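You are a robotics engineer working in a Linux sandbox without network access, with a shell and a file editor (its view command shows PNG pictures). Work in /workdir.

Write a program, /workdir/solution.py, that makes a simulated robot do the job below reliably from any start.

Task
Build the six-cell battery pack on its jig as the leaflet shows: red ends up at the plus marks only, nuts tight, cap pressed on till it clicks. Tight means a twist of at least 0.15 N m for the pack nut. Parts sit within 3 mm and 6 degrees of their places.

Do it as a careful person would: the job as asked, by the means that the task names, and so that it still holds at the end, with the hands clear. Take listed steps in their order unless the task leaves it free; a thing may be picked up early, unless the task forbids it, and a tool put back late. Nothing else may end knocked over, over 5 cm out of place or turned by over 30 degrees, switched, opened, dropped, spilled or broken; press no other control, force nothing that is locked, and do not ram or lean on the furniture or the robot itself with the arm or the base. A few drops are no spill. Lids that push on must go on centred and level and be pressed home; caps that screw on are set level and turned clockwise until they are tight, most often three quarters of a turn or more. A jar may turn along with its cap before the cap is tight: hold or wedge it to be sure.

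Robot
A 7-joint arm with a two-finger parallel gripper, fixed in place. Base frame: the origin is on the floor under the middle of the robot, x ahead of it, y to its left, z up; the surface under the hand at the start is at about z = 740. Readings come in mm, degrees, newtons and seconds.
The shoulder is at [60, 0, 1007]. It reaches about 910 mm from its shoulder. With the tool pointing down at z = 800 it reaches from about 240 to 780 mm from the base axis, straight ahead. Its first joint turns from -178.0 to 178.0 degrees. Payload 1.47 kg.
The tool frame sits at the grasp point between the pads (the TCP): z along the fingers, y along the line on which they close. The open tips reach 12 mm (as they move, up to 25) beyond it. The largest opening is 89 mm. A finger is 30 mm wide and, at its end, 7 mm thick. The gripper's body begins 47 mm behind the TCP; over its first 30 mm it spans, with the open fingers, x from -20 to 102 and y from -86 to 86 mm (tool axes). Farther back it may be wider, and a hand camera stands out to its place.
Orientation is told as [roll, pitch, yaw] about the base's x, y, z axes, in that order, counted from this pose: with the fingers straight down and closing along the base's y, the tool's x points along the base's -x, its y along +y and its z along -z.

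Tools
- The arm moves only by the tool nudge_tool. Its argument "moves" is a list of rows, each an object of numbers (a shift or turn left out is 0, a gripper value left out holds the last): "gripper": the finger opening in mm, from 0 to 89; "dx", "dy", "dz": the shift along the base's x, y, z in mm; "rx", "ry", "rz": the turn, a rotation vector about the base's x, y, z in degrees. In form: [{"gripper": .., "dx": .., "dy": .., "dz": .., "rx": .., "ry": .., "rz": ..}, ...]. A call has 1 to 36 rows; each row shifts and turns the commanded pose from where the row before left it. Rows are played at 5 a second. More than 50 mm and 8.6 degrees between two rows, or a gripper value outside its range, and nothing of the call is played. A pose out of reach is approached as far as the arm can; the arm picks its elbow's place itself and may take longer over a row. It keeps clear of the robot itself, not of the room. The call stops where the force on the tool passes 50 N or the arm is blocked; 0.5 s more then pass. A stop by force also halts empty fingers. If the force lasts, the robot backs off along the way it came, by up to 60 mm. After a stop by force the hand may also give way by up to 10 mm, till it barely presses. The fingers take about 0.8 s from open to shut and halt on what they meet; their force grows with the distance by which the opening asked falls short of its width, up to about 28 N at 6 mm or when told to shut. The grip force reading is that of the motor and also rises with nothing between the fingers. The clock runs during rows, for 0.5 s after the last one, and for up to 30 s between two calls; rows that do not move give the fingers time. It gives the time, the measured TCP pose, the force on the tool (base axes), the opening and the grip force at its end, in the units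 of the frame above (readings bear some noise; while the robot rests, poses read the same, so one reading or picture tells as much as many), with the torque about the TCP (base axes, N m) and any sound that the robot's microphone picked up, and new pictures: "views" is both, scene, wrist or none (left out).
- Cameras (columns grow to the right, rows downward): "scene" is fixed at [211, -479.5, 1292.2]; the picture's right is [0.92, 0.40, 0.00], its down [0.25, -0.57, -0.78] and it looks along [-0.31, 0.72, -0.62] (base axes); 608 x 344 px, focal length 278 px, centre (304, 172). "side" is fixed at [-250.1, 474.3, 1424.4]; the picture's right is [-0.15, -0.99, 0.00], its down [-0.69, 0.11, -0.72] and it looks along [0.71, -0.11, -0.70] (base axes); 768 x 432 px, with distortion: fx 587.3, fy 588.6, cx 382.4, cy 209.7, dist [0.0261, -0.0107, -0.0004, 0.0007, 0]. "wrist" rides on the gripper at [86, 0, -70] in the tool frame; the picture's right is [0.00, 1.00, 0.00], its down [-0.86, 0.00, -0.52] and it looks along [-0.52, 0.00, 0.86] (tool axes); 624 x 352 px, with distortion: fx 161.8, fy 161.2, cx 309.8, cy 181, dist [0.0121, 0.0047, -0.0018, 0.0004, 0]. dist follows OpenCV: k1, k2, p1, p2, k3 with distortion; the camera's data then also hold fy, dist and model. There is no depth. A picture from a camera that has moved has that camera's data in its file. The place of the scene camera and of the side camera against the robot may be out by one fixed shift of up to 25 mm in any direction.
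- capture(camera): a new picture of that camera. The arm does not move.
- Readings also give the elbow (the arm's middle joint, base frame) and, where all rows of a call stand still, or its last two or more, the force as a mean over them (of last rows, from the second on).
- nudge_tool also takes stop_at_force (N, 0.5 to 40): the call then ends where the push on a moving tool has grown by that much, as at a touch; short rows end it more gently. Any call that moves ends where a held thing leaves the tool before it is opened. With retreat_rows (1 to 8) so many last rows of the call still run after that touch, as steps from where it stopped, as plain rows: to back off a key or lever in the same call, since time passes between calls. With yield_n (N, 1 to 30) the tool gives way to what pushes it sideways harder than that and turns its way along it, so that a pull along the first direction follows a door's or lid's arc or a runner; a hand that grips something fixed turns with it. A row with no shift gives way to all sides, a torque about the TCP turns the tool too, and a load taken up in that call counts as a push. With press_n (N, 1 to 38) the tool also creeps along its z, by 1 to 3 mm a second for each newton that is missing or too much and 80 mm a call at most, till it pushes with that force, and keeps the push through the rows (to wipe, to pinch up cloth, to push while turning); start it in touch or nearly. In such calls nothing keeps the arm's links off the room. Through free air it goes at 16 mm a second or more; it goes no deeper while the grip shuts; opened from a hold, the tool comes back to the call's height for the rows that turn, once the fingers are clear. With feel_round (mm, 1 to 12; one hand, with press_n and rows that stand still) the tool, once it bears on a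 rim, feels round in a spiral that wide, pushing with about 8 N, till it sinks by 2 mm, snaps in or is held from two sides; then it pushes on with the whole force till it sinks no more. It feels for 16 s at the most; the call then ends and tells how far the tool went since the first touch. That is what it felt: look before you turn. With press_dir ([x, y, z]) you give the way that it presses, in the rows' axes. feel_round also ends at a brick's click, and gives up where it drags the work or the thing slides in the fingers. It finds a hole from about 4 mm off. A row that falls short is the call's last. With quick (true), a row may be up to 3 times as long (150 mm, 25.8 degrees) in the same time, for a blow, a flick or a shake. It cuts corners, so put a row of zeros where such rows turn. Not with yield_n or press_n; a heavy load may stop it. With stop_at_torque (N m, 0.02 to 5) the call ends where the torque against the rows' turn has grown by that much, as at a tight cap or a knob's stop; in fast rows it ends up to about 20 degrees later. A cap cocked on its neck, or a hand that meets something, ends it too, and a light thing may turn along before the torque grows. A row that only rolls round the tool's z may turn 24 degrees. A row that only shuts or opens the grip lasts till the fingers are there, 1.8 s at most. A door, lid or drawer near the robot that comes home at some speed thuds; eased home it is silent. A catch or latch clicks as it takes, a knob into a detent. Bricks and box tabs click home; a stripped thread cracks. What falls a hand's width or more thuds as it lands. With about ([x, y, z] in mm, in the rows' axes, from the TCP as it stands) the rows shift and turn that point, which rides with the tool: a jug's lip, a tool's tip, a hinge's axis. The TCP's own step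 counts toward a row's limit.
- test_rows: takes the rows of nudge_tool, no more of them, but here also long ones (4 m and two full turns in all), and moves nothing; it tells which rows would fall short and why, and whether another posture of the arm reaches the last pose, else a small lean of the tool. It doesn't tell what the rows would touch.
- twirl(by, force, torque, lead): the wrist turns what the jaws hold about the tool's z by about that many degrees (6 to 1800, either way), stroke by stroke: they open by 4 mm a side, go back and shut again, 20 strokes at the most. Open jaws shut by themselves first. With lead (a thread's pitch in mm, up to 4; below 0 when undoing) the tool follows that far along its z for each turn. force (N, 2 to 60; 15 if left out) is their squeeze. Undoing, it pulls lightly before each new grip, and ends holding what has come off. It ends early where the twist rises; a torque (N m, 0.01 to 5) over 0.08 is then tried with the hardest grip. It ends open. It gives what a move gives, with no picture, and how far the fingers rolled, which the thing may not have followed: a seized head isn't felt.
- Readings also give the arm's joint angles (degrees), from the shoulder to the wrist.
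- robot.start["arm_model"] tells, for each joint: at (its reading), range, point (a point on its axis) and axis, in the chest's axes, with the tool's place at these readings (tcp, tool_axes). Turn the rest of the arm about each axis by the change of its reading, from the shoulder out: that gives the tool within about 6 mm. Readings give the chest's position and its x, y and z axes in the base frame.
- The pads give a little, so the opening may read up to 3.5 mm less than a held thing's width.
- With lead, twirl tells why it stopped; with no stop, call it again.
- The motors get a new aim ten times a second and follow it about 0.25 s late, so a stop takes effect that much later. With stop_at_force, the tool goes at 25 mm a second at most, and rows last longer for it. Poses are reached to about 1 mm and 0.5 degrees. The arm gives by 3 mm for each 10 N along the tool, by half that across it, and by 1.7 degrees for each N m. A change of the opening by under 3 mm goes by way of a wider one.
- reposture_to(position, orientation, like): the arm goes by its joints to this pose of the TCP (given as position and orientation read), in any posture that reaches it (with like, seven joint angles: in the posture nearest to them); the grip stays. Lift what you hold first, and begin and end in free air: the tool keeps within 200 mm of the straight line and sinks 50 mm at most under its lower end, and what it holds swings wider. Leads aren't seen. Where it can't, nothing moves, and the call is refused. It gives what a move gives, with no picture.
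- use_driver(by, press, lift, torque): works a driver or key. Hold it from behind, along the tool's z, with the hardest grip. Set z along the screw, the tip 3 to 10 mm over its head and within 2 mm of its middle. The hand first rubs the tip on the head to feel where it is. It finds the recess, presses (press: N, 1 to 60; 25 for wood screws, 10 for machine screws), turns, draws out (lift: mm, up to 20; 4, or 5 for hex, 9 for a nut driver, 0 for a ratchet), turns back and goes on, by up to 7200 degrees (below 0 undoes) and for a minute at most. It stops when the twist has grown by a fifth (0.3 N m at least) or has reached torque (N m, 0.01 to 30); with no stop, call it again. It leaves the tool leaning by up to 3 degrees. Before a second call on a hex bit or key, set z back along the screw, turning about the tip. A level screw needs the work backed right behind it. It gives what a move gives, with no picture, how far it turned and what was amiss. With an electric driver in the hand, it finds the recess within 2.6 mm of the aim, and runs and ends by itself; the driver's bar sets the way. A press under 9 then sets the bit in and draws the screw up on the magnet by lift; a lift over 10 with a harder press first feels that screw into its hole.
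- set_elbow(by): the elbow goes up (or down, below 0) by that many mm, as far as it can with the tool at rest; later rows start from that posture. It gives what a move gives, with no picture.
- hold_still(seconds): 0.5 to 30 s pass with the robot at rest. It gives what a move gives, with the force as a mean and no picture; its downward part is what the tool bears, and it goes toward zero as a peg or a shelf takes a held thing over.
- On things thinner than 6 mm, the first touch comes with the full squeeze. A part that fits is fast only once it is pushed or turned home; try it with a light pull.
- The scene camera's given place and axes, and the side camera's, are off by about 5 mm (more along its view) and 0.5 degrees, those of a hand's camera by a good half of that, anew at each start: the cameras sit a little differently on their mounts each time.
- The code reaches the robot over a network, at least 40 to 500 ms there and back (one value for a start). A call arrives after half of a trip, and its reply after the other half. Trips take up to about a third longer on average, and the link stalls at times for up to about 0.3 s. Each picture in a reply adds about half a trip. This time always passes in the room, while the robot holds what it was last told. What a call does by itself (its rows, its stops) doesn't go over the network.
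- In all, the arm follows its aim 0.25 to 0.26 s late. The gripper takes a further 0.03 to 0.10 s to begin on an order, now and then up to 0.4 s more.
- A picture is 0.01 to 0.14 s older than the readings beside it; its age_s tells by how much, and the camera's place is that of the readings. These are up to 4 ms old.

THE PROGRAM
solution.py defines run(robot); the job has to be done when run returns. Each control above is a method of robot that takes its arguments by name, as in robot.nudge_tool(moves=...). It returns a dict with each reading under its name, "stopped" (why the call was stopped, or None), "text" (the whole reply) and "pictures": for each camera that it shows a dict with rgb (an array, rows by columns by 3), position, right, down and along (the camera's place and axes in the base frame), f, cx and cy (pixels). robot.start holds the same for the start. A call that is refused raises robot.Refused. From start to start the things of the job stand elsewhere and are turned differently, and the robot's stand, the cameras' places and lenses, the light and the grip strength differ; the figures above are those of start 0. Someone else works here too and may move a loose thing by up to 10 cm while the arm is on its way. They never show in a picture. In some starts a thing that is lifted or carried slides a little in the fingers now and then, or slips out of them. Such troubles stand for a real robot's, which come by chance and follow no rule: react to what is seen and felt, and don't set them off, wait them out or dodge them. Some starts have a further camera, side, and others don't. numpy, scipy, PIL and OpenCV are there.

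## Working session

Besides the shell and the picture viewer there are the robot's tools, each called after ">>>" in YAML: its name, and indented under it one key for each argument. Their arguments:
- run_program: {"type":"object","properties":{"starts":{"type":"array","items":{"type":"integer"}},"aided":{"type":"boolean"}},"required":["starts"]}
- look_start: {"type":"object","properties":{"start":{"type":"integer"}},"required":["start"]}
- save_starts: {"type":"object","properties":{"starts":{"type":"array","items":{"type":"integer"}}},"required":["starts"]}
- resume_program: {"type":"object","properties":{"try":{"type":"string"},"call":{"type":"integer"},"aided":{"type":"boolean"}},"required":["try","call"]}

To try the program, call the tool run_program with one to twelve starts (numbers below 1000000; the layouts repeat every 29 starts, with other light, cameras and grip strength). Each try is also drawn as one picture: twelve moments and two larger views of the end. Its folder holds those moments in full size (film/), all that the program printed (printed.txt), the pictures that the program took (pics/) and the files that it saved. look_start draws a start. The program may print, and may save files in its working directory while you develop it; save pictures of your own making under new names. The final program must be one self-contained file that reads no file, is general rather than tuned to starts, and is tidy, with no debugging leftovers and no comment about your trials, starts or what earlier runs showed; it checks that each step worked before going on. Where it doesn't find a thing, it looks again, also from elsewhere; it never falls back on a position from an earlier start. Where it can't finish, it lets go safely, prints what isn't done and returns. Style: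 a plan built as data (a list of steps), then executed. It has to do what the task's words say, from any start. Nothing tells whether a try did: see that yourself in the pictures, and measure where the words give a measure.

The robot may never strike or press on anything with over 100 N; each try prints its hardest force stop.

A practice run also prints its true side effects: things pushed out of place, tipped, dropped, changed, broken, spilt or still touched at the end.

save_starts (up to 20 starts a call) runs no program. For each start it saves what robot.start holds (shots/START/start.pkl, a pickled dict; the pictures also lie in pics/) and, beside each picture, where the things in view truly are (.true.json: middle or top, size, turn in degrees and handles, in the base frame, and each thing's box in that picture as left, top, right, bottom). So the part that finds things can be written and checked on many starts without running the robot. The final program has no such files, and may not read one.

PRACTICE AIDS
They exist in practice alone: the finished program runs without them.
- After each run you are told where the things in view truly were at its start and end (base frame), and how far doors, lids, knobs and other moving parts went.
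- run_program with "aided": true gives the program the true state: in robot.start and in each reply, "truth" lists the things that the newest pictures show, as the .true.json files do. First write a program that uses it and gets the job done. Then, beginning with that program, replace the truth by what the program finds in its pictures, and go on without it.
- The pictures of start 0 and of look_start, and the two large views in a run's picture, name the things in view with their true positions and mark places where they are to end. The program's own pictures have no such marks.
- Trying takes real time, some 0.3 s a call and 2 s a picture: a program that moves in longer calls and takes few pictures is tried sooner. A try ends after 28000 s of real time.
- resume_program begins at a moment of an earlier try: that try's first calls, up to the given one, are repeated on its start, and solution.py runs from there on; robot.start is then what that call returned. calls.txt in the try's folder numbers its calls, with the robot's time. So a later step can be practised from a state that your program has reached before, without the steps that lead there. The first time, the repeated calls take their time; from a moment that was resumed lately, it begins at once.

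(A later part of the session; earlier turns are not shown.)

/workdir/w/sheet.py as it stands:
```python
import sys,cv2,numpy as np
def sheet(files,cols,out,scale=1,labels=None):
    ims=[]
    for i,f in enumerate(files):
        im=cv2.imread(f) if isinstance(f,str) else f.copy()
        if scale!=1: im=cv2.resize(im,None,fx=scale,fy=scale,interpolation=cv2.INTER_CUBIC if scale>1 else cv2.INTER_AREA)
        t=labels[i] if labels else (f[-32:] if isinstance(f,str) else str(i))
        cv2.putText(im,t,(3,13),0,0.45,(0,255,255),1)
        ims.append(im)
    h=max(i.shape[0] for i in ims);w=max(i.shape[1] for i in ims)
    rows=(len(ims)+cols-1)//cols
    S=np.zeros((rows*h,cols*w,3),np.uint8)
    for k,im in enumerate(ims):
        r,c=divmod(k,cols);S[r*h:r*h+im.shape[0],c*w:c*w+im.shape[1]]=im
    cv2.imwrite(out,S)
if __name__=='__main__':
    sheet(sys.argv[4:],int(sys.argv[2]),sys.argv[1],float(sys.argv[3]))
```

View /workdir/w/a.png

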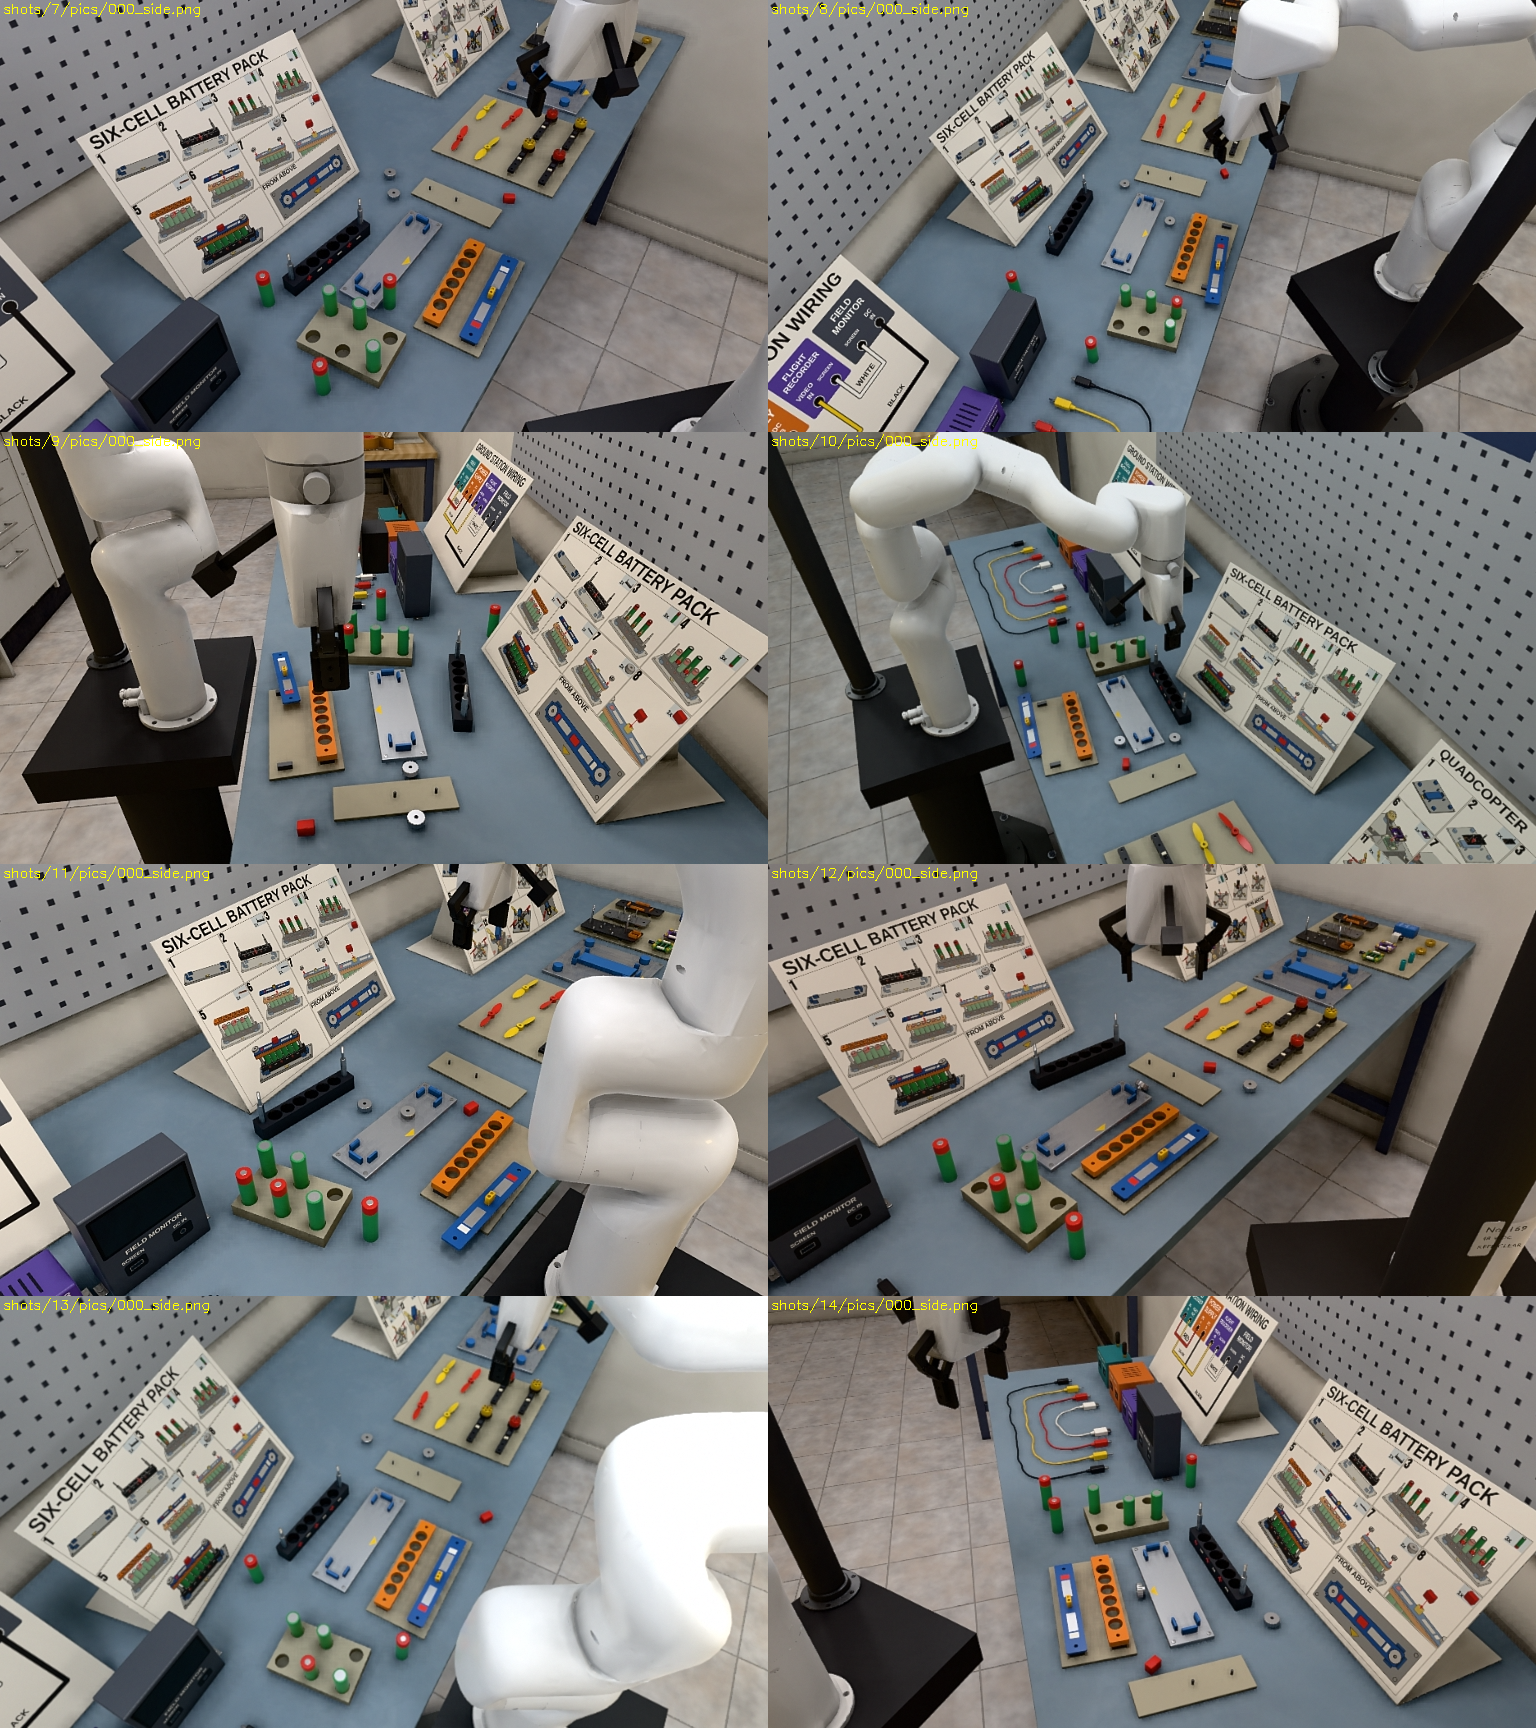

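View /workdir/w/b.png

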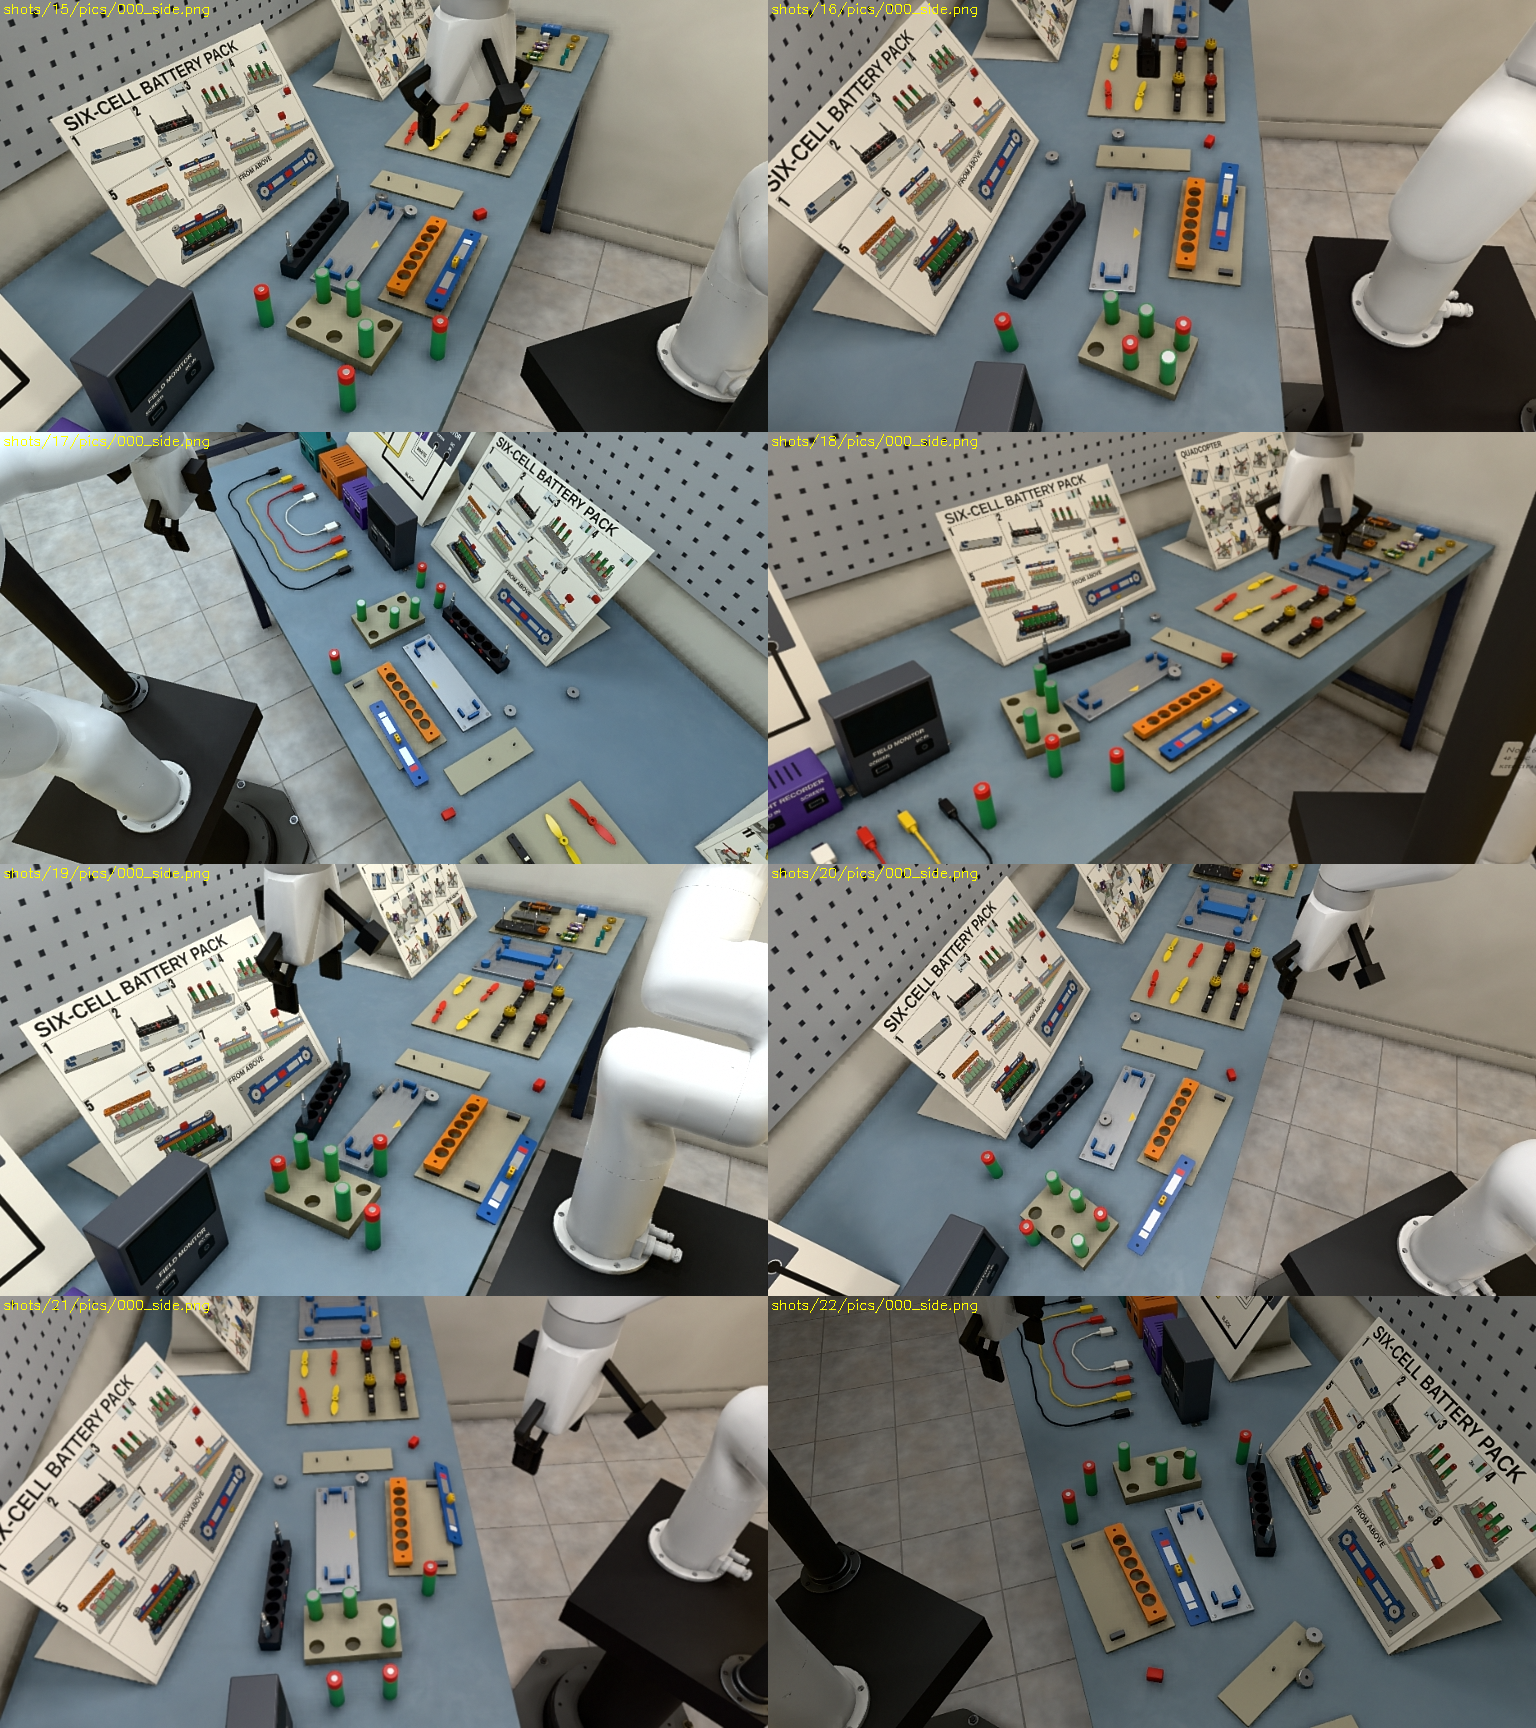

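View /workdir/w/c.png

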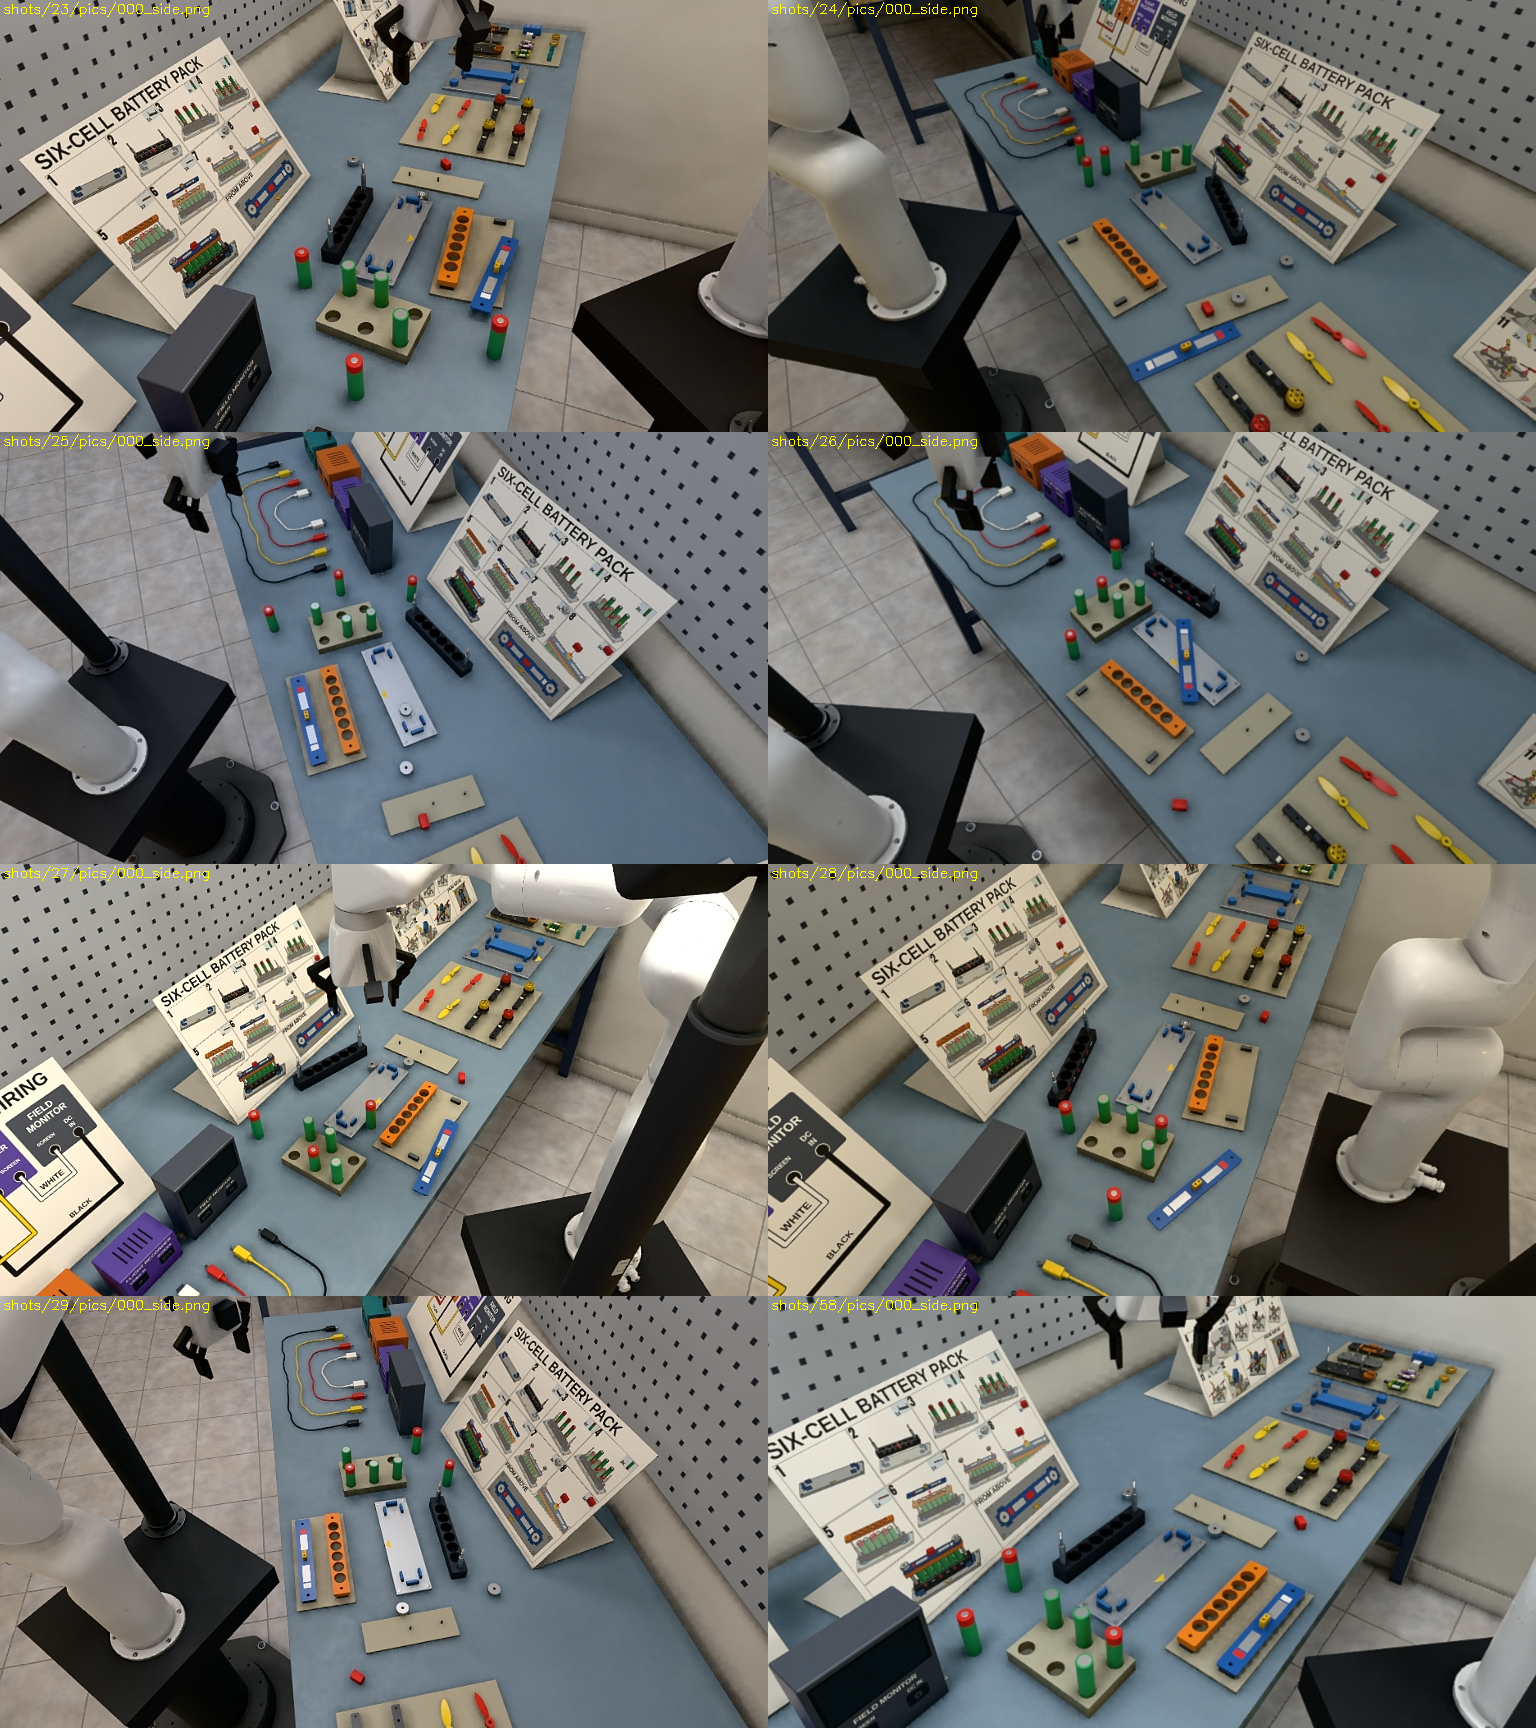

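View /workdir/runs/003_start2/pics/000_side.png

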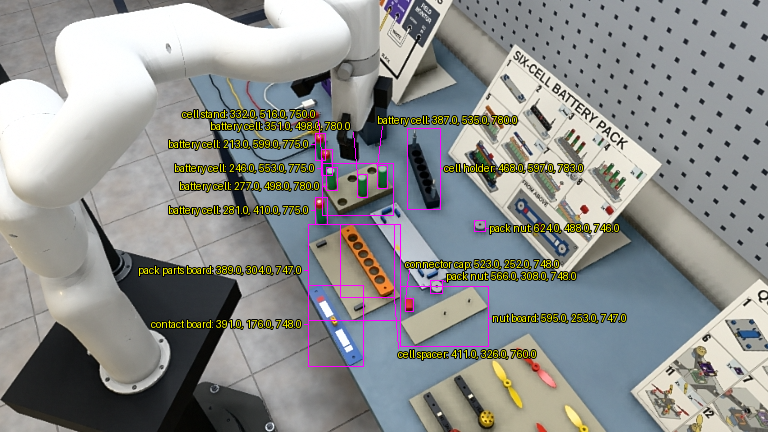

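```bash
cd /workdir; cat > w/xlib.py <<'E'
import numpy as np, pickle, cv2, os, time
from scipy.spatial.transform import Rotation as Rot
R0=np.diag([-1.,1.,-1.])
def rot(axis,deg):
    a=np.array(axis,float); return Rot.from_rotvec(a/np.linalg.norm(a)*np.radians(deg)).as_matrix()
def toolR(yaw,pitch=0,roll=0):
    # pitch about tool y (positive raises camera), roll about tool x
    return rot([0,0,1],yaw)@rot([0,1,0],pitch)@rot([1,0,0],roll)@R0
class X:
    def __init__(s,robot):
        s.r=robot; s.last=robot.start; s.log=[('start',robot.start)]
    @property
    def p(s): return np.array(s.last['position'],float)
    @property
    def R(s): return Rot.from_euler('xyz',s.last['orientation'],degrees=True).as_matrix()@R0
    def call(s,name,tag='',**k):
        try: r=getattr(s.r,name)(**k)
        except s.r.Refused as e:
            print('REFUSED',name,e); return None
        if 'position' in r: s.last=r
        s.log.append((tag or name,r)); return r
    def rows(s,p,R,step=40,ang=8,p0=None,Rs=None,turn=None):
        d=np.array(p,float)-(s.p if p0 is None else p0); w=Rot.from_matrix(R@(s.R if Rs is None else Rs).T).as_rotvec(degrees=True)
        if turn is not None: w=np.array(turn,float)
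        n=int(max(1,np.ceil(np.linalg.norm(d)/step),np.ceil(np.linalg.norm(w)/ang)))
        return [dict(dx=d[0]/n,dy=d[1]/n,dz=d[2]/n,rx=w[0]/n,ry=w[1]/n,rz=w[2]/n) for i in range(n)]
    def go(s,p,R=None,grip=None,views=None,tag='go',step=40,turn=None,still=0,**k):
        if R is None:R=s.R
        rows=s.rows(p,R,step,turn=turn)+[dict(dx=0.) for i in range(still)]
        if grip is not None: rows[0]['gripper']=grip
        while rows:
            part,rows=rows[:36],rows[36:]
            kk=dict(k)
            if views and not rows: kk['views']=views
            r=s.call('nudge_tool',tag,moves=part,**kk)
            if r is None or r['stopped']: break
        s.show(tag,p,R); return r
    def show(s,tag,p=None,R=None):
        r=s.last
        e='' if p is None else 'err %s %.2f'%(np.round(s.p-p,1),np.degrees(Rot.from_matrix(R@s.R.T).magnitude()))
        print(tag,'t',r['time_s'],r['position'],r['orientation'],e,'F',r['force'],'T',r['wrist_torque'],'w',r['gripper_width'],r['grasp_force'],'J',r['joint angles'],r['stopped'] or '',{k:v for k,v in r.items() if k not in('time_s','position','orientation','force','wrist_torque','gripper_width','grasp_force','joint angles','stopped','text','pictures','elbow','chest position','chest axes','truth','arm_model')} or '')
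    def grip(s,w,views=None,tag='grip',n=1):
        k={'views':views} if views else {}
        r=s.call('nudge_tool',tag,moves=[dict(gripper=w)]*n,**k); s.show(tag); return r
    def cap(s,cam='wrist',tag='cap'): return s.call('capture',tag,camera=cam)
    def save(s,name='log.pkl'): pickle.dump(s.log,open(name,'wb'))
E
cat > w/e1.py <<'E'
def run(robot):
    x=X(robot)
    print(os.getcwd())
    try:
        print(x.call('test_rows',moves=[dict(dx=-100,dy=200,rz=-45),dict(dx=400,dy=300)]))
        # jig seen along its length
        x.go([340,380,1000],toolR(-45,0),views='wrist')
        x.go([340,380,950],toolR(-45,30),views='wrist')
        r=x.cap('side'); print({k:v for k,v in r.items() if k!='pictures'})
        x.go([360,360,870],toolR(-45,30),views='wrist')
        x.go([390,330,800],toolR(-45,20),views='wrist')
        x.go([390,330,800],toolR(-45,20),grip=45,still=5,views='wrist')
        x.go([390,330,800],toolR(-45,20),grip=20,still=5,views='wrist')
        x.go([390,330,800],toolR(-45,20),grip=0,still=5,views='wrist')
        x.cap('side')
        x.go([340,380,900],toolR(-45,20),grip=89,views='wrist')
        x.go([250,300,830],toolR(-45,30),views='wrist')
        x.go([230,270,820],toolR(-45,30),views='wrist')
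        x.go([430,270,820],toolR(-45,30),views='wrist')
        x.go([430,270,785],toolR(-45,10),views='wrist')
        x.go([430,140,820],toolR(-45,10),views='wrist')
        x.go([430,140,785],toolR(-45,10),views='wrist')
        x.go([413,462,900],toolR(-45,30),views='wrist')
        x.go([413,462,860],toolR(-45,30),views='wrist')
        x.go([200,500,880],toolR(-45,30),views='wrist')
        x.go([340,380,950],toolR(-45,30))
        x.go([440,480,950],toolR(-45,0,-20),views='wrist')
        x.go([440,480,950],toolR(-45,0,20),views='wrist')
        x.go([400,440,920],toolR(0,0,0),views='wrist')
        x.go([440,480,920],toolR(25,0,0),views='wrist')
    finally: x.save()
E
cat w/xlib.py w/e1.py > solution.py
```

```text
(no output)
```

>>> run_program:
  starts: [0]
  aided: true

```text
start 0: the program ran to its end; ended at 45 s after 25 calls; force stops 0; side effects: none; picture: runs/004_start0/film.png
truly, at the start (base frame, mm): cell holder middle [413.0, 462.0, 783.0], turned 134.0 degrees; battery cell middle [136.0, 498.0, 780.0], turned -45.0 degrees; battery cell middle [173.0, 461.0, 780.0], turned -45.0 degrees; battery cell middle [231.0, 642.0, 775.0], turned -150.0 degrees; battery cell middle [209.0, 498.0, 780.0], turned -45.0 degrees; battery cell middle [341.0, 594.0, 775.0], turned 63.0 degrees; battery cell middle [246.0, 535.0, 780.0], turned -45.0 degrees; cell spacer middle [254.0, 302.0, 760.0], turned -47.0 degrees; contact board middle [209.0, 259.0, 763.0], turned -47.0 degrees; pack nut middle [423.0, 276.0, 747.0], turned -124.0 degrees; pack nut middle [545.0, 406.0, 746.0], turned -143.0 degrees; connector cap middle [425.0, 131.0, 748.0], turned -177.0 degrees; red motor arm middle [493.0, 44.0, 770.0], turned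 -45.0 degrees; yellow motor arm middle [539.0, 90.0, 770.0], turned -45.0 degrees; nut board middle [454.0, 253.0, 747.0], turned -45.0 degrees; yellow propeller middle [593.0, 143.0, 750.0], turned -47.0 degrees
truly, at the end (base frame, mm): cell holder middle [413.0, 462.0, 783.0], turned 134.0 degrees; battery cell middle [136.0, 498.0, 780.0], turned -45.0 degrees; battery cell middle [173.0, 461.0, 780.0], turned -45.0 degrees; battery cell middle [231.0, 642.0, 775.0], turned -150.0 degrees; battery cell middle [209.0, 498.0, 780.0], turned -45.0 degrees; battery cell middle [341.0, 594.0, 775.0], turned 63.0 degrees; battery cell middle [246.0, 535.0, 780.0], turned -45.0 degrees; cell spacer middle [254.0, 302.0, 760.0], turned -47.0 degrees; contact board middle [209.0, 259.0, 763.0], turned -47.0 degrees; pack nut middle [423.0, 276.0, 747.0], turned -124.0 degrees; pack nut middle [545.0, 406.0, 746.0], turned -143.0 degrees; connector cap middle [425.0, 131.0, 748.0], turned -177.0 degrees; battery pack leaflet middle [472.0, 691.0, 873.0], turned -35.0 degrees; nut board middle [454.0, 253.0, 747.0], turned -45.0 degrees; cell stand middle [191.0, 516.0, 750.0], turned -45.0 degrees; pack parts board middle [231.0, 280.0, 747.0], turned -47.0 degrees
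0.1, 10.0, -45.3] err [-1.9 -1.1 -1.6] 0.33 F [-0.2, 0.3, -0.5] T [0.02, 0.04, 0.03] w 88.6 0.0 J [97.9, 27.7, -82.8, 136.6, 45.7, 55.5, -151.9]  {"joints allow a turn about the tool's z of": [340.0, -40.0]}
go t 25.9 [432.5, 140.7, 786.1] [-0.4, 10.1, -44.8] err [2.5 0.7 1.1] 0.49 F [1.6, 1.5, 0.3] T [-0.05, 0.06, 0.02] w 88.6 0.0 J [88.6, 30.2, -72.0, 135.6, 49.7, 52.6, -154.9]  {"joints allow a turn about the tool's z of": [340.0, -30.0]}
go t 28.7 [413.4, 459.3, 900.7] [0.0, 29.8, -45.0] err [ 0.4 -2.7  0.7] 0.20 F [-1.1, -0.2, -0.2] T [-0.02, -0.02, -0.01] w 88.6 0.0 J [83.9, 38.4, -55.6, 94.4, 61.2, 80.7, -123.5]  {"joints allow a turn about the tool's z of": [300.0, -50.0]}
go t 30.1 [412.6, 463.5, 859.1] [0.1, 29.9, -44.9] err [-0.4  1.5 -0.9] 0.14 F [0.0, 0.2, 0.7] T [-0.01, 0.04, -0.01] w 88.6 0.1 J [82.2, 41.5, -52.1, 95.7, 63.8, 77.1, -126.2]  {"joints allow a turn about the tool's z of": [300.0, -50.0]}
go t 32.9 [197.9, 500.6, 882.9] [0.1, 29.9, -45.0] err [-2.1  0.6  2.9] 0.14 F [-0.3, 0.0, 0.8] T [0.01, -0.02, -0.04] w 88.6 0.1 J [121.0, 19.3, -59.4, 122.0, 59.6, 54.3, -110.1]  {"joints allow a turn about the tool's z of": [290.0, -70.0]}
go t 34.8 [342.0, 382.4, 948.9] [-0.2, 30.3, -45.2] err [ 2.   2.4 -1.1] 0.36 F [-0.8, -0.1, -0.9] T [-0.03, 0.0, 0.04] w 88.6 0.0 J [109.2, 11.2, -72.4, 118.2, 43.7, 70.3, -117.9]  {"joints allow a turn about the tool's z of": [310.0, -60.0]}
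go t 37.6 [435.3, 476.6, 949.9] [-19.1, 1.2, -45.3] err [-4.7 -3.4 -0.1] 1.53 F [-0.5, 0.7, -0.1] T [0.04, -0.01, -0.02] w 88.6 0.0 J [62.5, 62.5, -48.7, 29.5, 41.8, 115.7, -94.3]  {'out of reach, approached as far as the arm can': 'row 5 (row 5: the arm is stretched; short by 6.0 mm and 2.0 degrees)', "joints allow a turn about the tool's z of": [270.0, -80.0]}
go t 40.3 [439.7, 478.0, 948.5] [20.0, -0.2, -44.9] err [-0.3 -2.  -1.5] 0.22 F [0.2, 0.0, -0.6] T [0.04, 0.02, 0.0] w 88.6 0.0 J [112.7, 36.9, -72.5, 105.3, 46.1, 48.5, -112.0]  {"joints allow a turn about the tool's z of": [300.0, -80.0]}
go t 42.6 [400.3, 439.0, 920.6] [-0.1, 0.2, 0.0] err [ 0.3 -1.   0.6] 0.22 F [-0.1, 0.5, -0.2] T [0.04, 0.05, 0.01] w 88.6 0.0 J [102.7, 33.5, -62.4, 99.0, 32.0, 67.7, -148.7]  {"joints allow a turn about the tool's z of": [340.0, -30.0]}
go t 44.5 [438.6, 480.7, 918.5] [-0.1, 0.0, 25.1] err [-1.4  0.7 -1.5] 0.14 F [0.5, -0.5, 0.9] T [-0.03, 0.02, 0.0] w 88.6 0.1 J [88.3, 41.0, -52.1, 82.6, 32.8, 72.4, -172.0]  {"joints allow a turn about the tool's z of": [360.0, -10.0]}
```

```bash
cd /workdir; ls runs/004_start0 runs/004_start0/pics | head -80; head -c 5000 runs/004_start0/printed.txt; cat runs/004_start0/calls.txt | head -5 | cut -c1-300
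```

```text
runs/004_start0:
calls.txt
film
film.png
log.pkl
pics
printed.txt
solution.py

runs/004_start0/pics:
000_scene.json
000_scene.png
000_side.json
000_side.png
000_wrist.json
000_wrist.png
002_wrist.json
002_wrist.png
003_wrist.json
003_wrist.png
004_side.json
004_side.png
005_wrist.json
005_wrist.png
007_wrist.json
007_wrist.png
008_wrist.json
008_wrist.png
009_wrist.json
009_wrist.png
011_wrist.json
011_wrist.png
012_side.json
012_side.png
013_wrist.json
013_wrist.png
014_wrist.json
014_wrist.png
016_wrist.json
016_wrist.png
017_wrist.json
017_wrist.png
018_wrist.json
018_wrist.png
019_wrist.json
019_wrist.png
021_wrist.json
021_wrist.png
022_wrist.json
022_wrist.png
023_wrist.json
023_wrist.png
025_wrist.json
025_wrist.png
027_wrist.json
027_wrist.png
029_wrist.json
029_wrist.png
030_wrist.json
030_wrist.png
032_wrist.json
032_wrist.png
/workdir/runs/004_start0
{'stopped': None, 'text': 'would fall short: row 2 (row 2: the arm is stretched; short by 256.0 mm and 0.0 degrees; no clear posture reaches the last pose from here)', 'would fall short': 'row 2 (row 2: the arm is stretched; short by 256.0 mm and 0.0 degrees; no clear posture reaches the last pose from here)', 'truth': [{'name': 'cell holder', 'centre': [413.0, 462.0, 783.0], 'size': [186.0, 30.0, 87.0], 'yaw': 134.0, 'tilt': 0, 'foot_top_z': [740.0, 827.0]}, {'name': 'battery cell', 'centre': [136.0, 498.0, 780.0], 'size': [21.0, 21.0, 70.0], 'yaw': -45.0, 'tilt': 180, 'foot_top_z': [745.0, 815.0]}, {'name': 'battery cell', 'centre': [173.0, 461.0, 780.0], 'size': [21.0, 21.0, 70.0], 'yaw': -45.0, 'tilt': 0, 'foot_top_z': [745.0, 815.0]}, {'name': 'battery cell', 'centre': [231.0, 642.0, 775.0], 'size': [21.0, 21.0, 70.0], 'yaw': -150.0, 'tilt': 0, 'foot_top_z': [740.0, 810.0]}, {'name': 'battery cell',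 'centre': [209.0, 498.0, 780.0], 'size': [21.0, 21.0, 70.0], 'yaw': -45.0, 'tilt': 180, 'foot_top_z': [745.0, 815.0]}, {'name': 'battery cell', 'centre': [341.0, 594.0, 775.0], 'size': [21.0, 21.0, 70.0], 'yaw': 63.0, 'tilt': 0, 'foot_top_z': [740.0, 810.0]}, {'name': 'battery cell', 'centre': [246.0, 535.0, 780.0], 'size': [21.0, 21.0, 70.0], 'yaw': -45.0, 'tilt': 180, 'foot_top_z': [745.0, 815.0]}, {'name': 'cell spacer', 'centre': [254.0, 302.0, 760.0], 'size': [186.0, 30.0, 10.0], 'yaw': -47.0, 'tilt': 0, 'foot_top_z': [755.0, 765.0]}, {'name': 'contact board', 'centre': [209.0, 259.0, 763.0], 'size': [186.0, 30.0, 17.0], 'yaw': -47.0, 'tilt': 0, 'foot_top_z': [755.0, 772.0]}, {'name': 'pack nut', 'centre': [423.0, 276.0, 747.0], 'size': [23.0, 23.0, 13.0], 'yaw': -124.0, 'tilt': 7, 'foot_top_z': [739.0, 755.0]}, {'name': 'pack nut', 'centre': [545.0, 406.0, 746.0], 'size': [23.0, 23.0, 13.0], 'yaw': -143.0, 'tilt': 0, 'foot_top_z': [740.0, 753.0]}, {'name': 'connector cap', 'centre': [425.0, 131.0, 748.0], 'size': [22.0, 14.0, 16.0], 'yaw': -177.0, 'tilt': 0, 'foot_top_z': [740.0, 756.0]}, {'name': 'red motor arm', 'centre': [493.0, 44.0, 770.0], 'size': [104.0, 28.0, 30.0], 'yaw': -45.0, 'tilt': 0, 'foot_top_z': [755.0, 786.0]}, {'name': 'yellow motor arm', 'centre': [539.0, 90.0, 770.0], 'size': [104.0, 28.0, 30.0], 'yaw': -45.0, 'tilt': 0, 'foot_top_z': [755.0, 786.0]}, {'name': 'nut board', 'centre': [454.0, 253.0, 747.0], 'size': [56.0, 170.0, 15.0], 'yaw': -45.0, 'tilt': 0, 'foot_top_z': [740.0, 755.0]}, {'name': 'yellow propeller', 'centre': [593.0, 143.0, 750.0], 'size': [96.0, 15.0, 9.0], 'yaw': -47.0, 'tilt': 0, 'foot_top_z': [746.0, 755.0]}], 'pictures': {}}
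go t 2.4 [341.3, 380.2, 998.8] [-0.2, -0.1, -45.2] err [ 1.3  0.2 -1.2] 0.30 F [-0.7, -0.8, 0.4] T [0.06, 0.02, 0.02] w 88.7 0.1 J [103.6, -0.3, -49.9, 111.9, -0.4, 68.6, -81.0]  {"joints allow a turn about the tool's z of": [250.0, -90.0]}
go t 4.1 [338.3, 380.0, 950.3] [0.3, 30.0, -44.5] err [-1.7  0.   0.3] 0.44 F [-0.4, -0.1, -0.7] T [-0.01, 0.01, 0.01] w 88.7 0.0 J [95.2, 4.5, -55.6, 119.8, 37.3, 65.9, -113.9]  {"joints allow a turn about the tool's z of": [300.0, -60.0]}
{'stopped': None, 'text': 'taken', 'taken': '', 'truth': [{'name': 'cell holder', 'centre': [413.0, 462.0, 783.0], 'size': [186.0, 30.0, 87.0], 'yaw': 134.0, 'tilt': 0, 'foot_top_z': [740.0, 827.0]}, {'name': 'battery cell', 'centre': [136.0, 498.0, 780.0], 'size': [21.0, 21.0, 70.0], 'yaw': -45.0, 'tilt': 180, 'foot_top_z': [745.0, 815.0]}, {'name': 'battery cell', 'centre': [173.0, 461.0, 780.0], 'size': [21.0, 21.0, 70.0], 'yaw': -45.0, 'tilt': 0, 'foot_top_z': [745.0, 815.0]}, {'name': 'battery cell', 'centre': [231.0, 642.0, 775.0], 'size': [21.0, 21.0, 70.0], 'yaw': -150.0, 'tilt': 0, 'foot_top_z': [740.0, 810.0]}, {'name': 'battery cell', 'centre': [209.0, 498.0, 780.0], 'size': [21.0, 21.0, 70.0], 'yaw': -45.0, 'tilt': 180, 'foot_top_z': [745.0, 815.0]}, {'name': 'battery cell', 'centre': [341.0, 594.0, 775.0], 'size': [21.0, 21.0, 70.0], 'yaw': 63.0, 'tilt': 0, 'foot_top_z': [740.0, 810.0]}, {'name': 'battery cell', 'centre': [246.0, 535.0, 780.0], 'size': [21.0, 21.0, 70.0], 'yaw': -45.0, 'tilt': 180, 'foot_top_z': [745.0, 815.0]}, {'name': 'cell spacer', 'centre': [254.0, 302.0, 760.0], 'size': [186.0, 30.0, 10.0], 'yaw': -47.0, 'tilt': 0, 'foot_top_z': [755.0, 765.0]}, {'name': 'contact board', 'centre': [209.0, 259.0, 763.0], 'size': [186.0, 30.0, 17.0], 'yaw': -47.0, 'tilt': 0, 'foot_top_z':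 [755.0, 772.0]}, {'name': 'pack nut', 'centre': [423.0, 276.0, 747.0], 'size': [23.0, 23.0, 13.0], 'yaw': -124.0, 'tilt': 7, 'foot_top_z': [739.0, 755.0]}, {'name': 'pack nut', 'centre': [545.0, 406.0, 746.0], 'size': [23.0, 23.0, 13.0], 'yaw': -143.0, 'tilt': 0, 'foot_top_z': [740.0, 753.0]}, {'name': 'connector cap', 'centre': [425.0, 131.0, 748.0], 'size': [22.0, 14.0, 16.0], 'yaw': -177.0, 'tilt': 0, 'foot_top_z': [740.0, 756.0]}, {'name': 'pack parts board', 'centre': [231.0, 280.0, 747.0], 'size': [210.0, 110.0, 15.0], 'yaw': -47.0, 1 0.2 s test_rows
2 2.4 s nudge_tool
3 4.1 s nudge_tool
4 4.5 s capture
5 6.0 s nudge_tool
```

View /workdir/runs/004_start0/film.png

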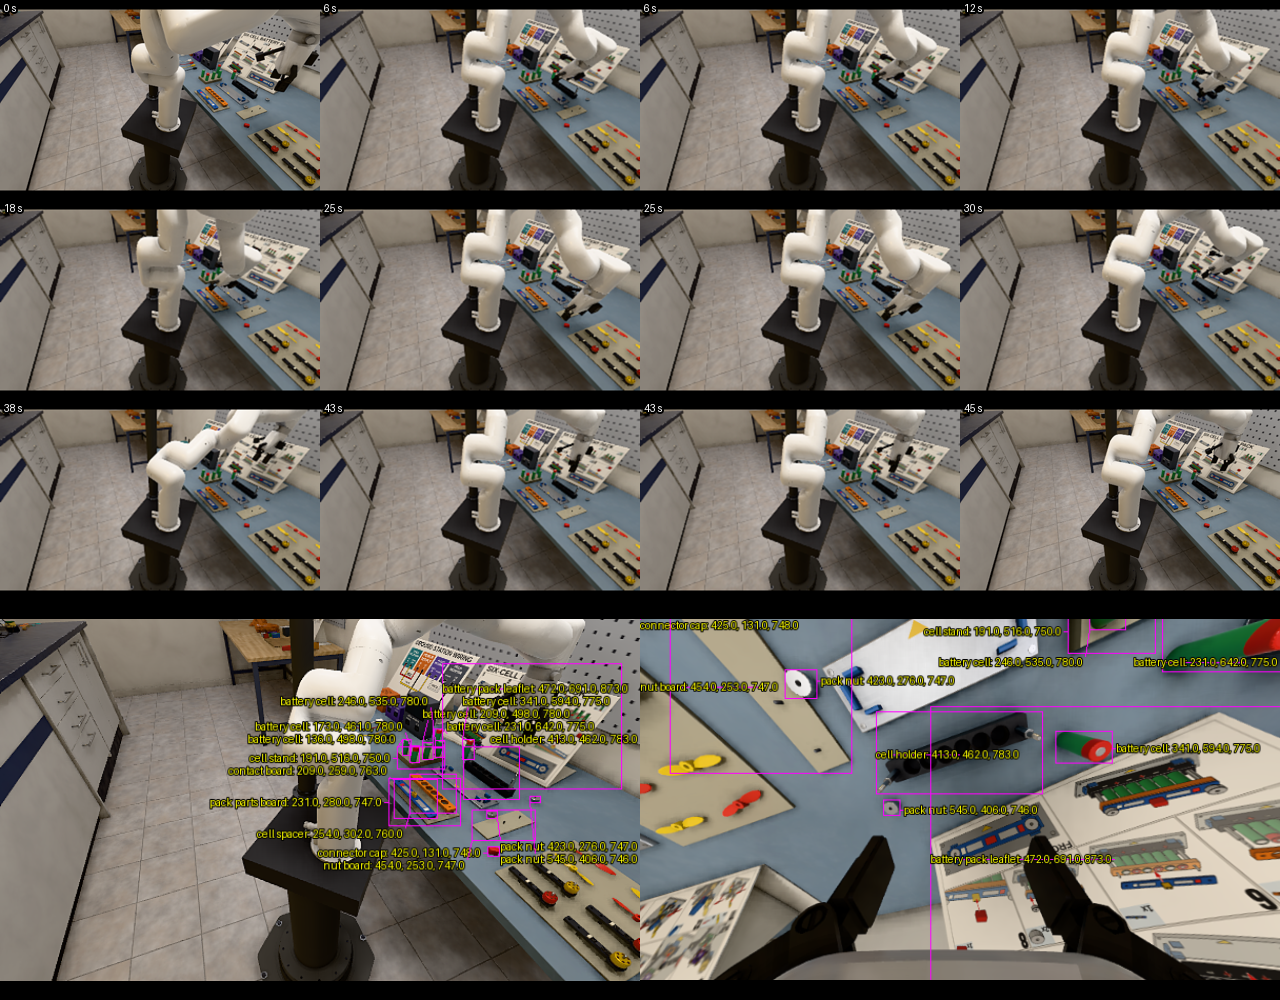

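```bash
cd /workdir; cat > w/view.py <<'E'
import sys,pickle,cv2,numpy as np
sys.path.insert(0,'/workdir/w')
from sheet import sheet
def pics(run,cam='wrist'):
    L=pickle.load(open(run+'/log.pkl','rb'))
    return [(t,r,r['pictures'][cam]) for t,r in L if r and cam in r.get('pictures',{})]
if __name__=='__main__':
    P=pics(sys.argv[1],sys.argv[2]); idx=eval(sys.argv[3]); sc=float(sys.argv[5])
    idx=[i for i in idx if i<len(P)]
    crop=eval(sys.argv[6]) if len(sys.argv)>6 else None
    ims=[P[i][2]['rgb'][:,:,::-1] for i in idx]
    if crop: ims=[m[crop[1]:crop[3],crop[0]:crop[2]] for m in ims]
    sheet([np.ascontiguousarray(m) for m in ims],int(sys.argv[4]),'/workdir/w/a.png',sc,['%d %s'%(i,P[i][0]) for i in idx]); print(len(P))
E
python3 w/view.py runs/004_start0 wrist "range(1,13)" 3 1; cp w/a.png w/b.png;  python3 w/view.py runs/004_start0 wrist "range(13,25)" 3 1; grep '^go' runs/004_start0/printed.txt | cut -c1-150 | head -14
```

```text
22
22
go t 2.4 [341.3, 380.2, 998.8] [-0.2, -0.1, -45.2] err [ 1.3  0.2 -1.2] 0.30 F [-0.7, -0.8, 0.4] T [0.06, 0.02, 0.02] w 88.7 0.1 J [103.6, -0.3, -49.9
go t 4.1 [338.3, 380.0, 950.3] [0.3, 30.0, -44.5] err [-1.7  0.   0.3] 0.44 F [-0.4, -0.1, -0.7] T [-0.01, 0.01, 0.01] w 88.7 0.0 J [95.2, 4.5, -55.6,
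go t 6.0 [360.3, 360.2, 870.0] [0.1, 29.9, -45.1] err [0.3 0.2 0. ] 0.20 F [0.5, -0.9, -0.1] T [0.01, -0.03, 0.0] w 88.7 0.0 J [89.9, 17.8, -55.3, 122
go t 7.7 [389.7, 330.1, 799.6] [-0.1, 20.1, -45.0] err [-0.3  0.1 -0.4] 0.14 F [-1.4, 0.2, 0.4] T [0.02, -0.01, 0.03] w 88.7 0.1 J [88.1, 28.2, -53.8,
go t 9.8 [390.1, 329.4, 800.5] [-0.1, 20.0, -45.1] err [ 0.1 -0.6  0.5] 0.11 F [-0.2, -0.4, 0.1] T [0.0, -0.02, 0.01] w 45.0 0.2 J [88.2, 28.0, -53.9,
go t 11.9 [390.1, 329.4, 800.4] [-0.1, 20.0, -45.1] err [ 0.1 -0.6  0.4] 0.11 F [-0.3, 0.0, 0.2] T [-0.01, 0.0, 0.0] w 19.8 0.0 J [88.2, 28.0, -53.9, 
go t 14.1 [389.7, 330.3, 800.6] [-0.1, 20.0, -45.1] err [-0.3  0.3  0.6] 0.11 F [-0.8, 0.0, 0.0] T [0.0, -0.03, 0.02] w 0.1 21.5 J [88.3, 28.0, -53.9,
go t 16.3 [342.4, 381.5, 900.3] [0.4, 20.0, -44.9] err [2.4 1.5 0.3] 0.38 F [-0.9, -0.6, -0.3] T [0.02, 0.01, 0.0] w 88.6 0.1 J [105.7, 11.6, -62.7, 1
go t 18.1 [249.3, 298.5, 829.4] [0.3, 30.0, -44.7] err [-0.7 -1.5 -0.6] 0.30 F [-0.9, 0.5, 0.1] T [-0.01, -0.03, 0.03] w 88.6 0.1 J [107.7, -13.1, -64
go t 19.2 [229.1, 269.6, 820.1] [-0.1, 30.2, -44.9] err [-0.9 -0.4  0.1] 0.26 F [0.5, -0.1, -1.0] T [0.02, 0.0, 0.02] w 88.6 0.1 J [99.5, -19.3, -59.4
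go t 21.4 [430.3, 272.7, 818.8] [-0.2, 30.1, -45.0] err [ 0.3  2.7 -1.2] 0.22 F [-0.1, -0.6, 0.2] T [-0.04, 0.04, 0.01] w 88.6 0.1 J [77.6, 34.2, -60.
go t 23.0 [429.3, 268.4, 786.1] [0.3, 9.8, -45.2] err [-0.7 -1.6  1.1] 0.44 F [-0.1, -0.4, -0.5] T [-0.01, 0.03, -0.03] w 88.6 0.0 J [94.7, 36.8, -65.
go t 24.8 [428.1, 138.9, 818.4] [0.1, 10.0, -45.3] err [-1.9 -1.1 -1.6] 0.33 F [-0.2, 0.3, -0.5] T [0.02, 0.04, 0.03] w 88.6 0.0 J [97.9, 27.7, -82.8,
go t 25.9 [432.5, 140.7, 786.1] [-0.4, 10.1, -44.8] err [2.5 0.7 1.1] 0.49 F [1.6, 1.5, 0.3] T [-0.05, 0.06, 0.02] w 88.6 0.0 J [88.6, 30.2, -72.0, 13
```

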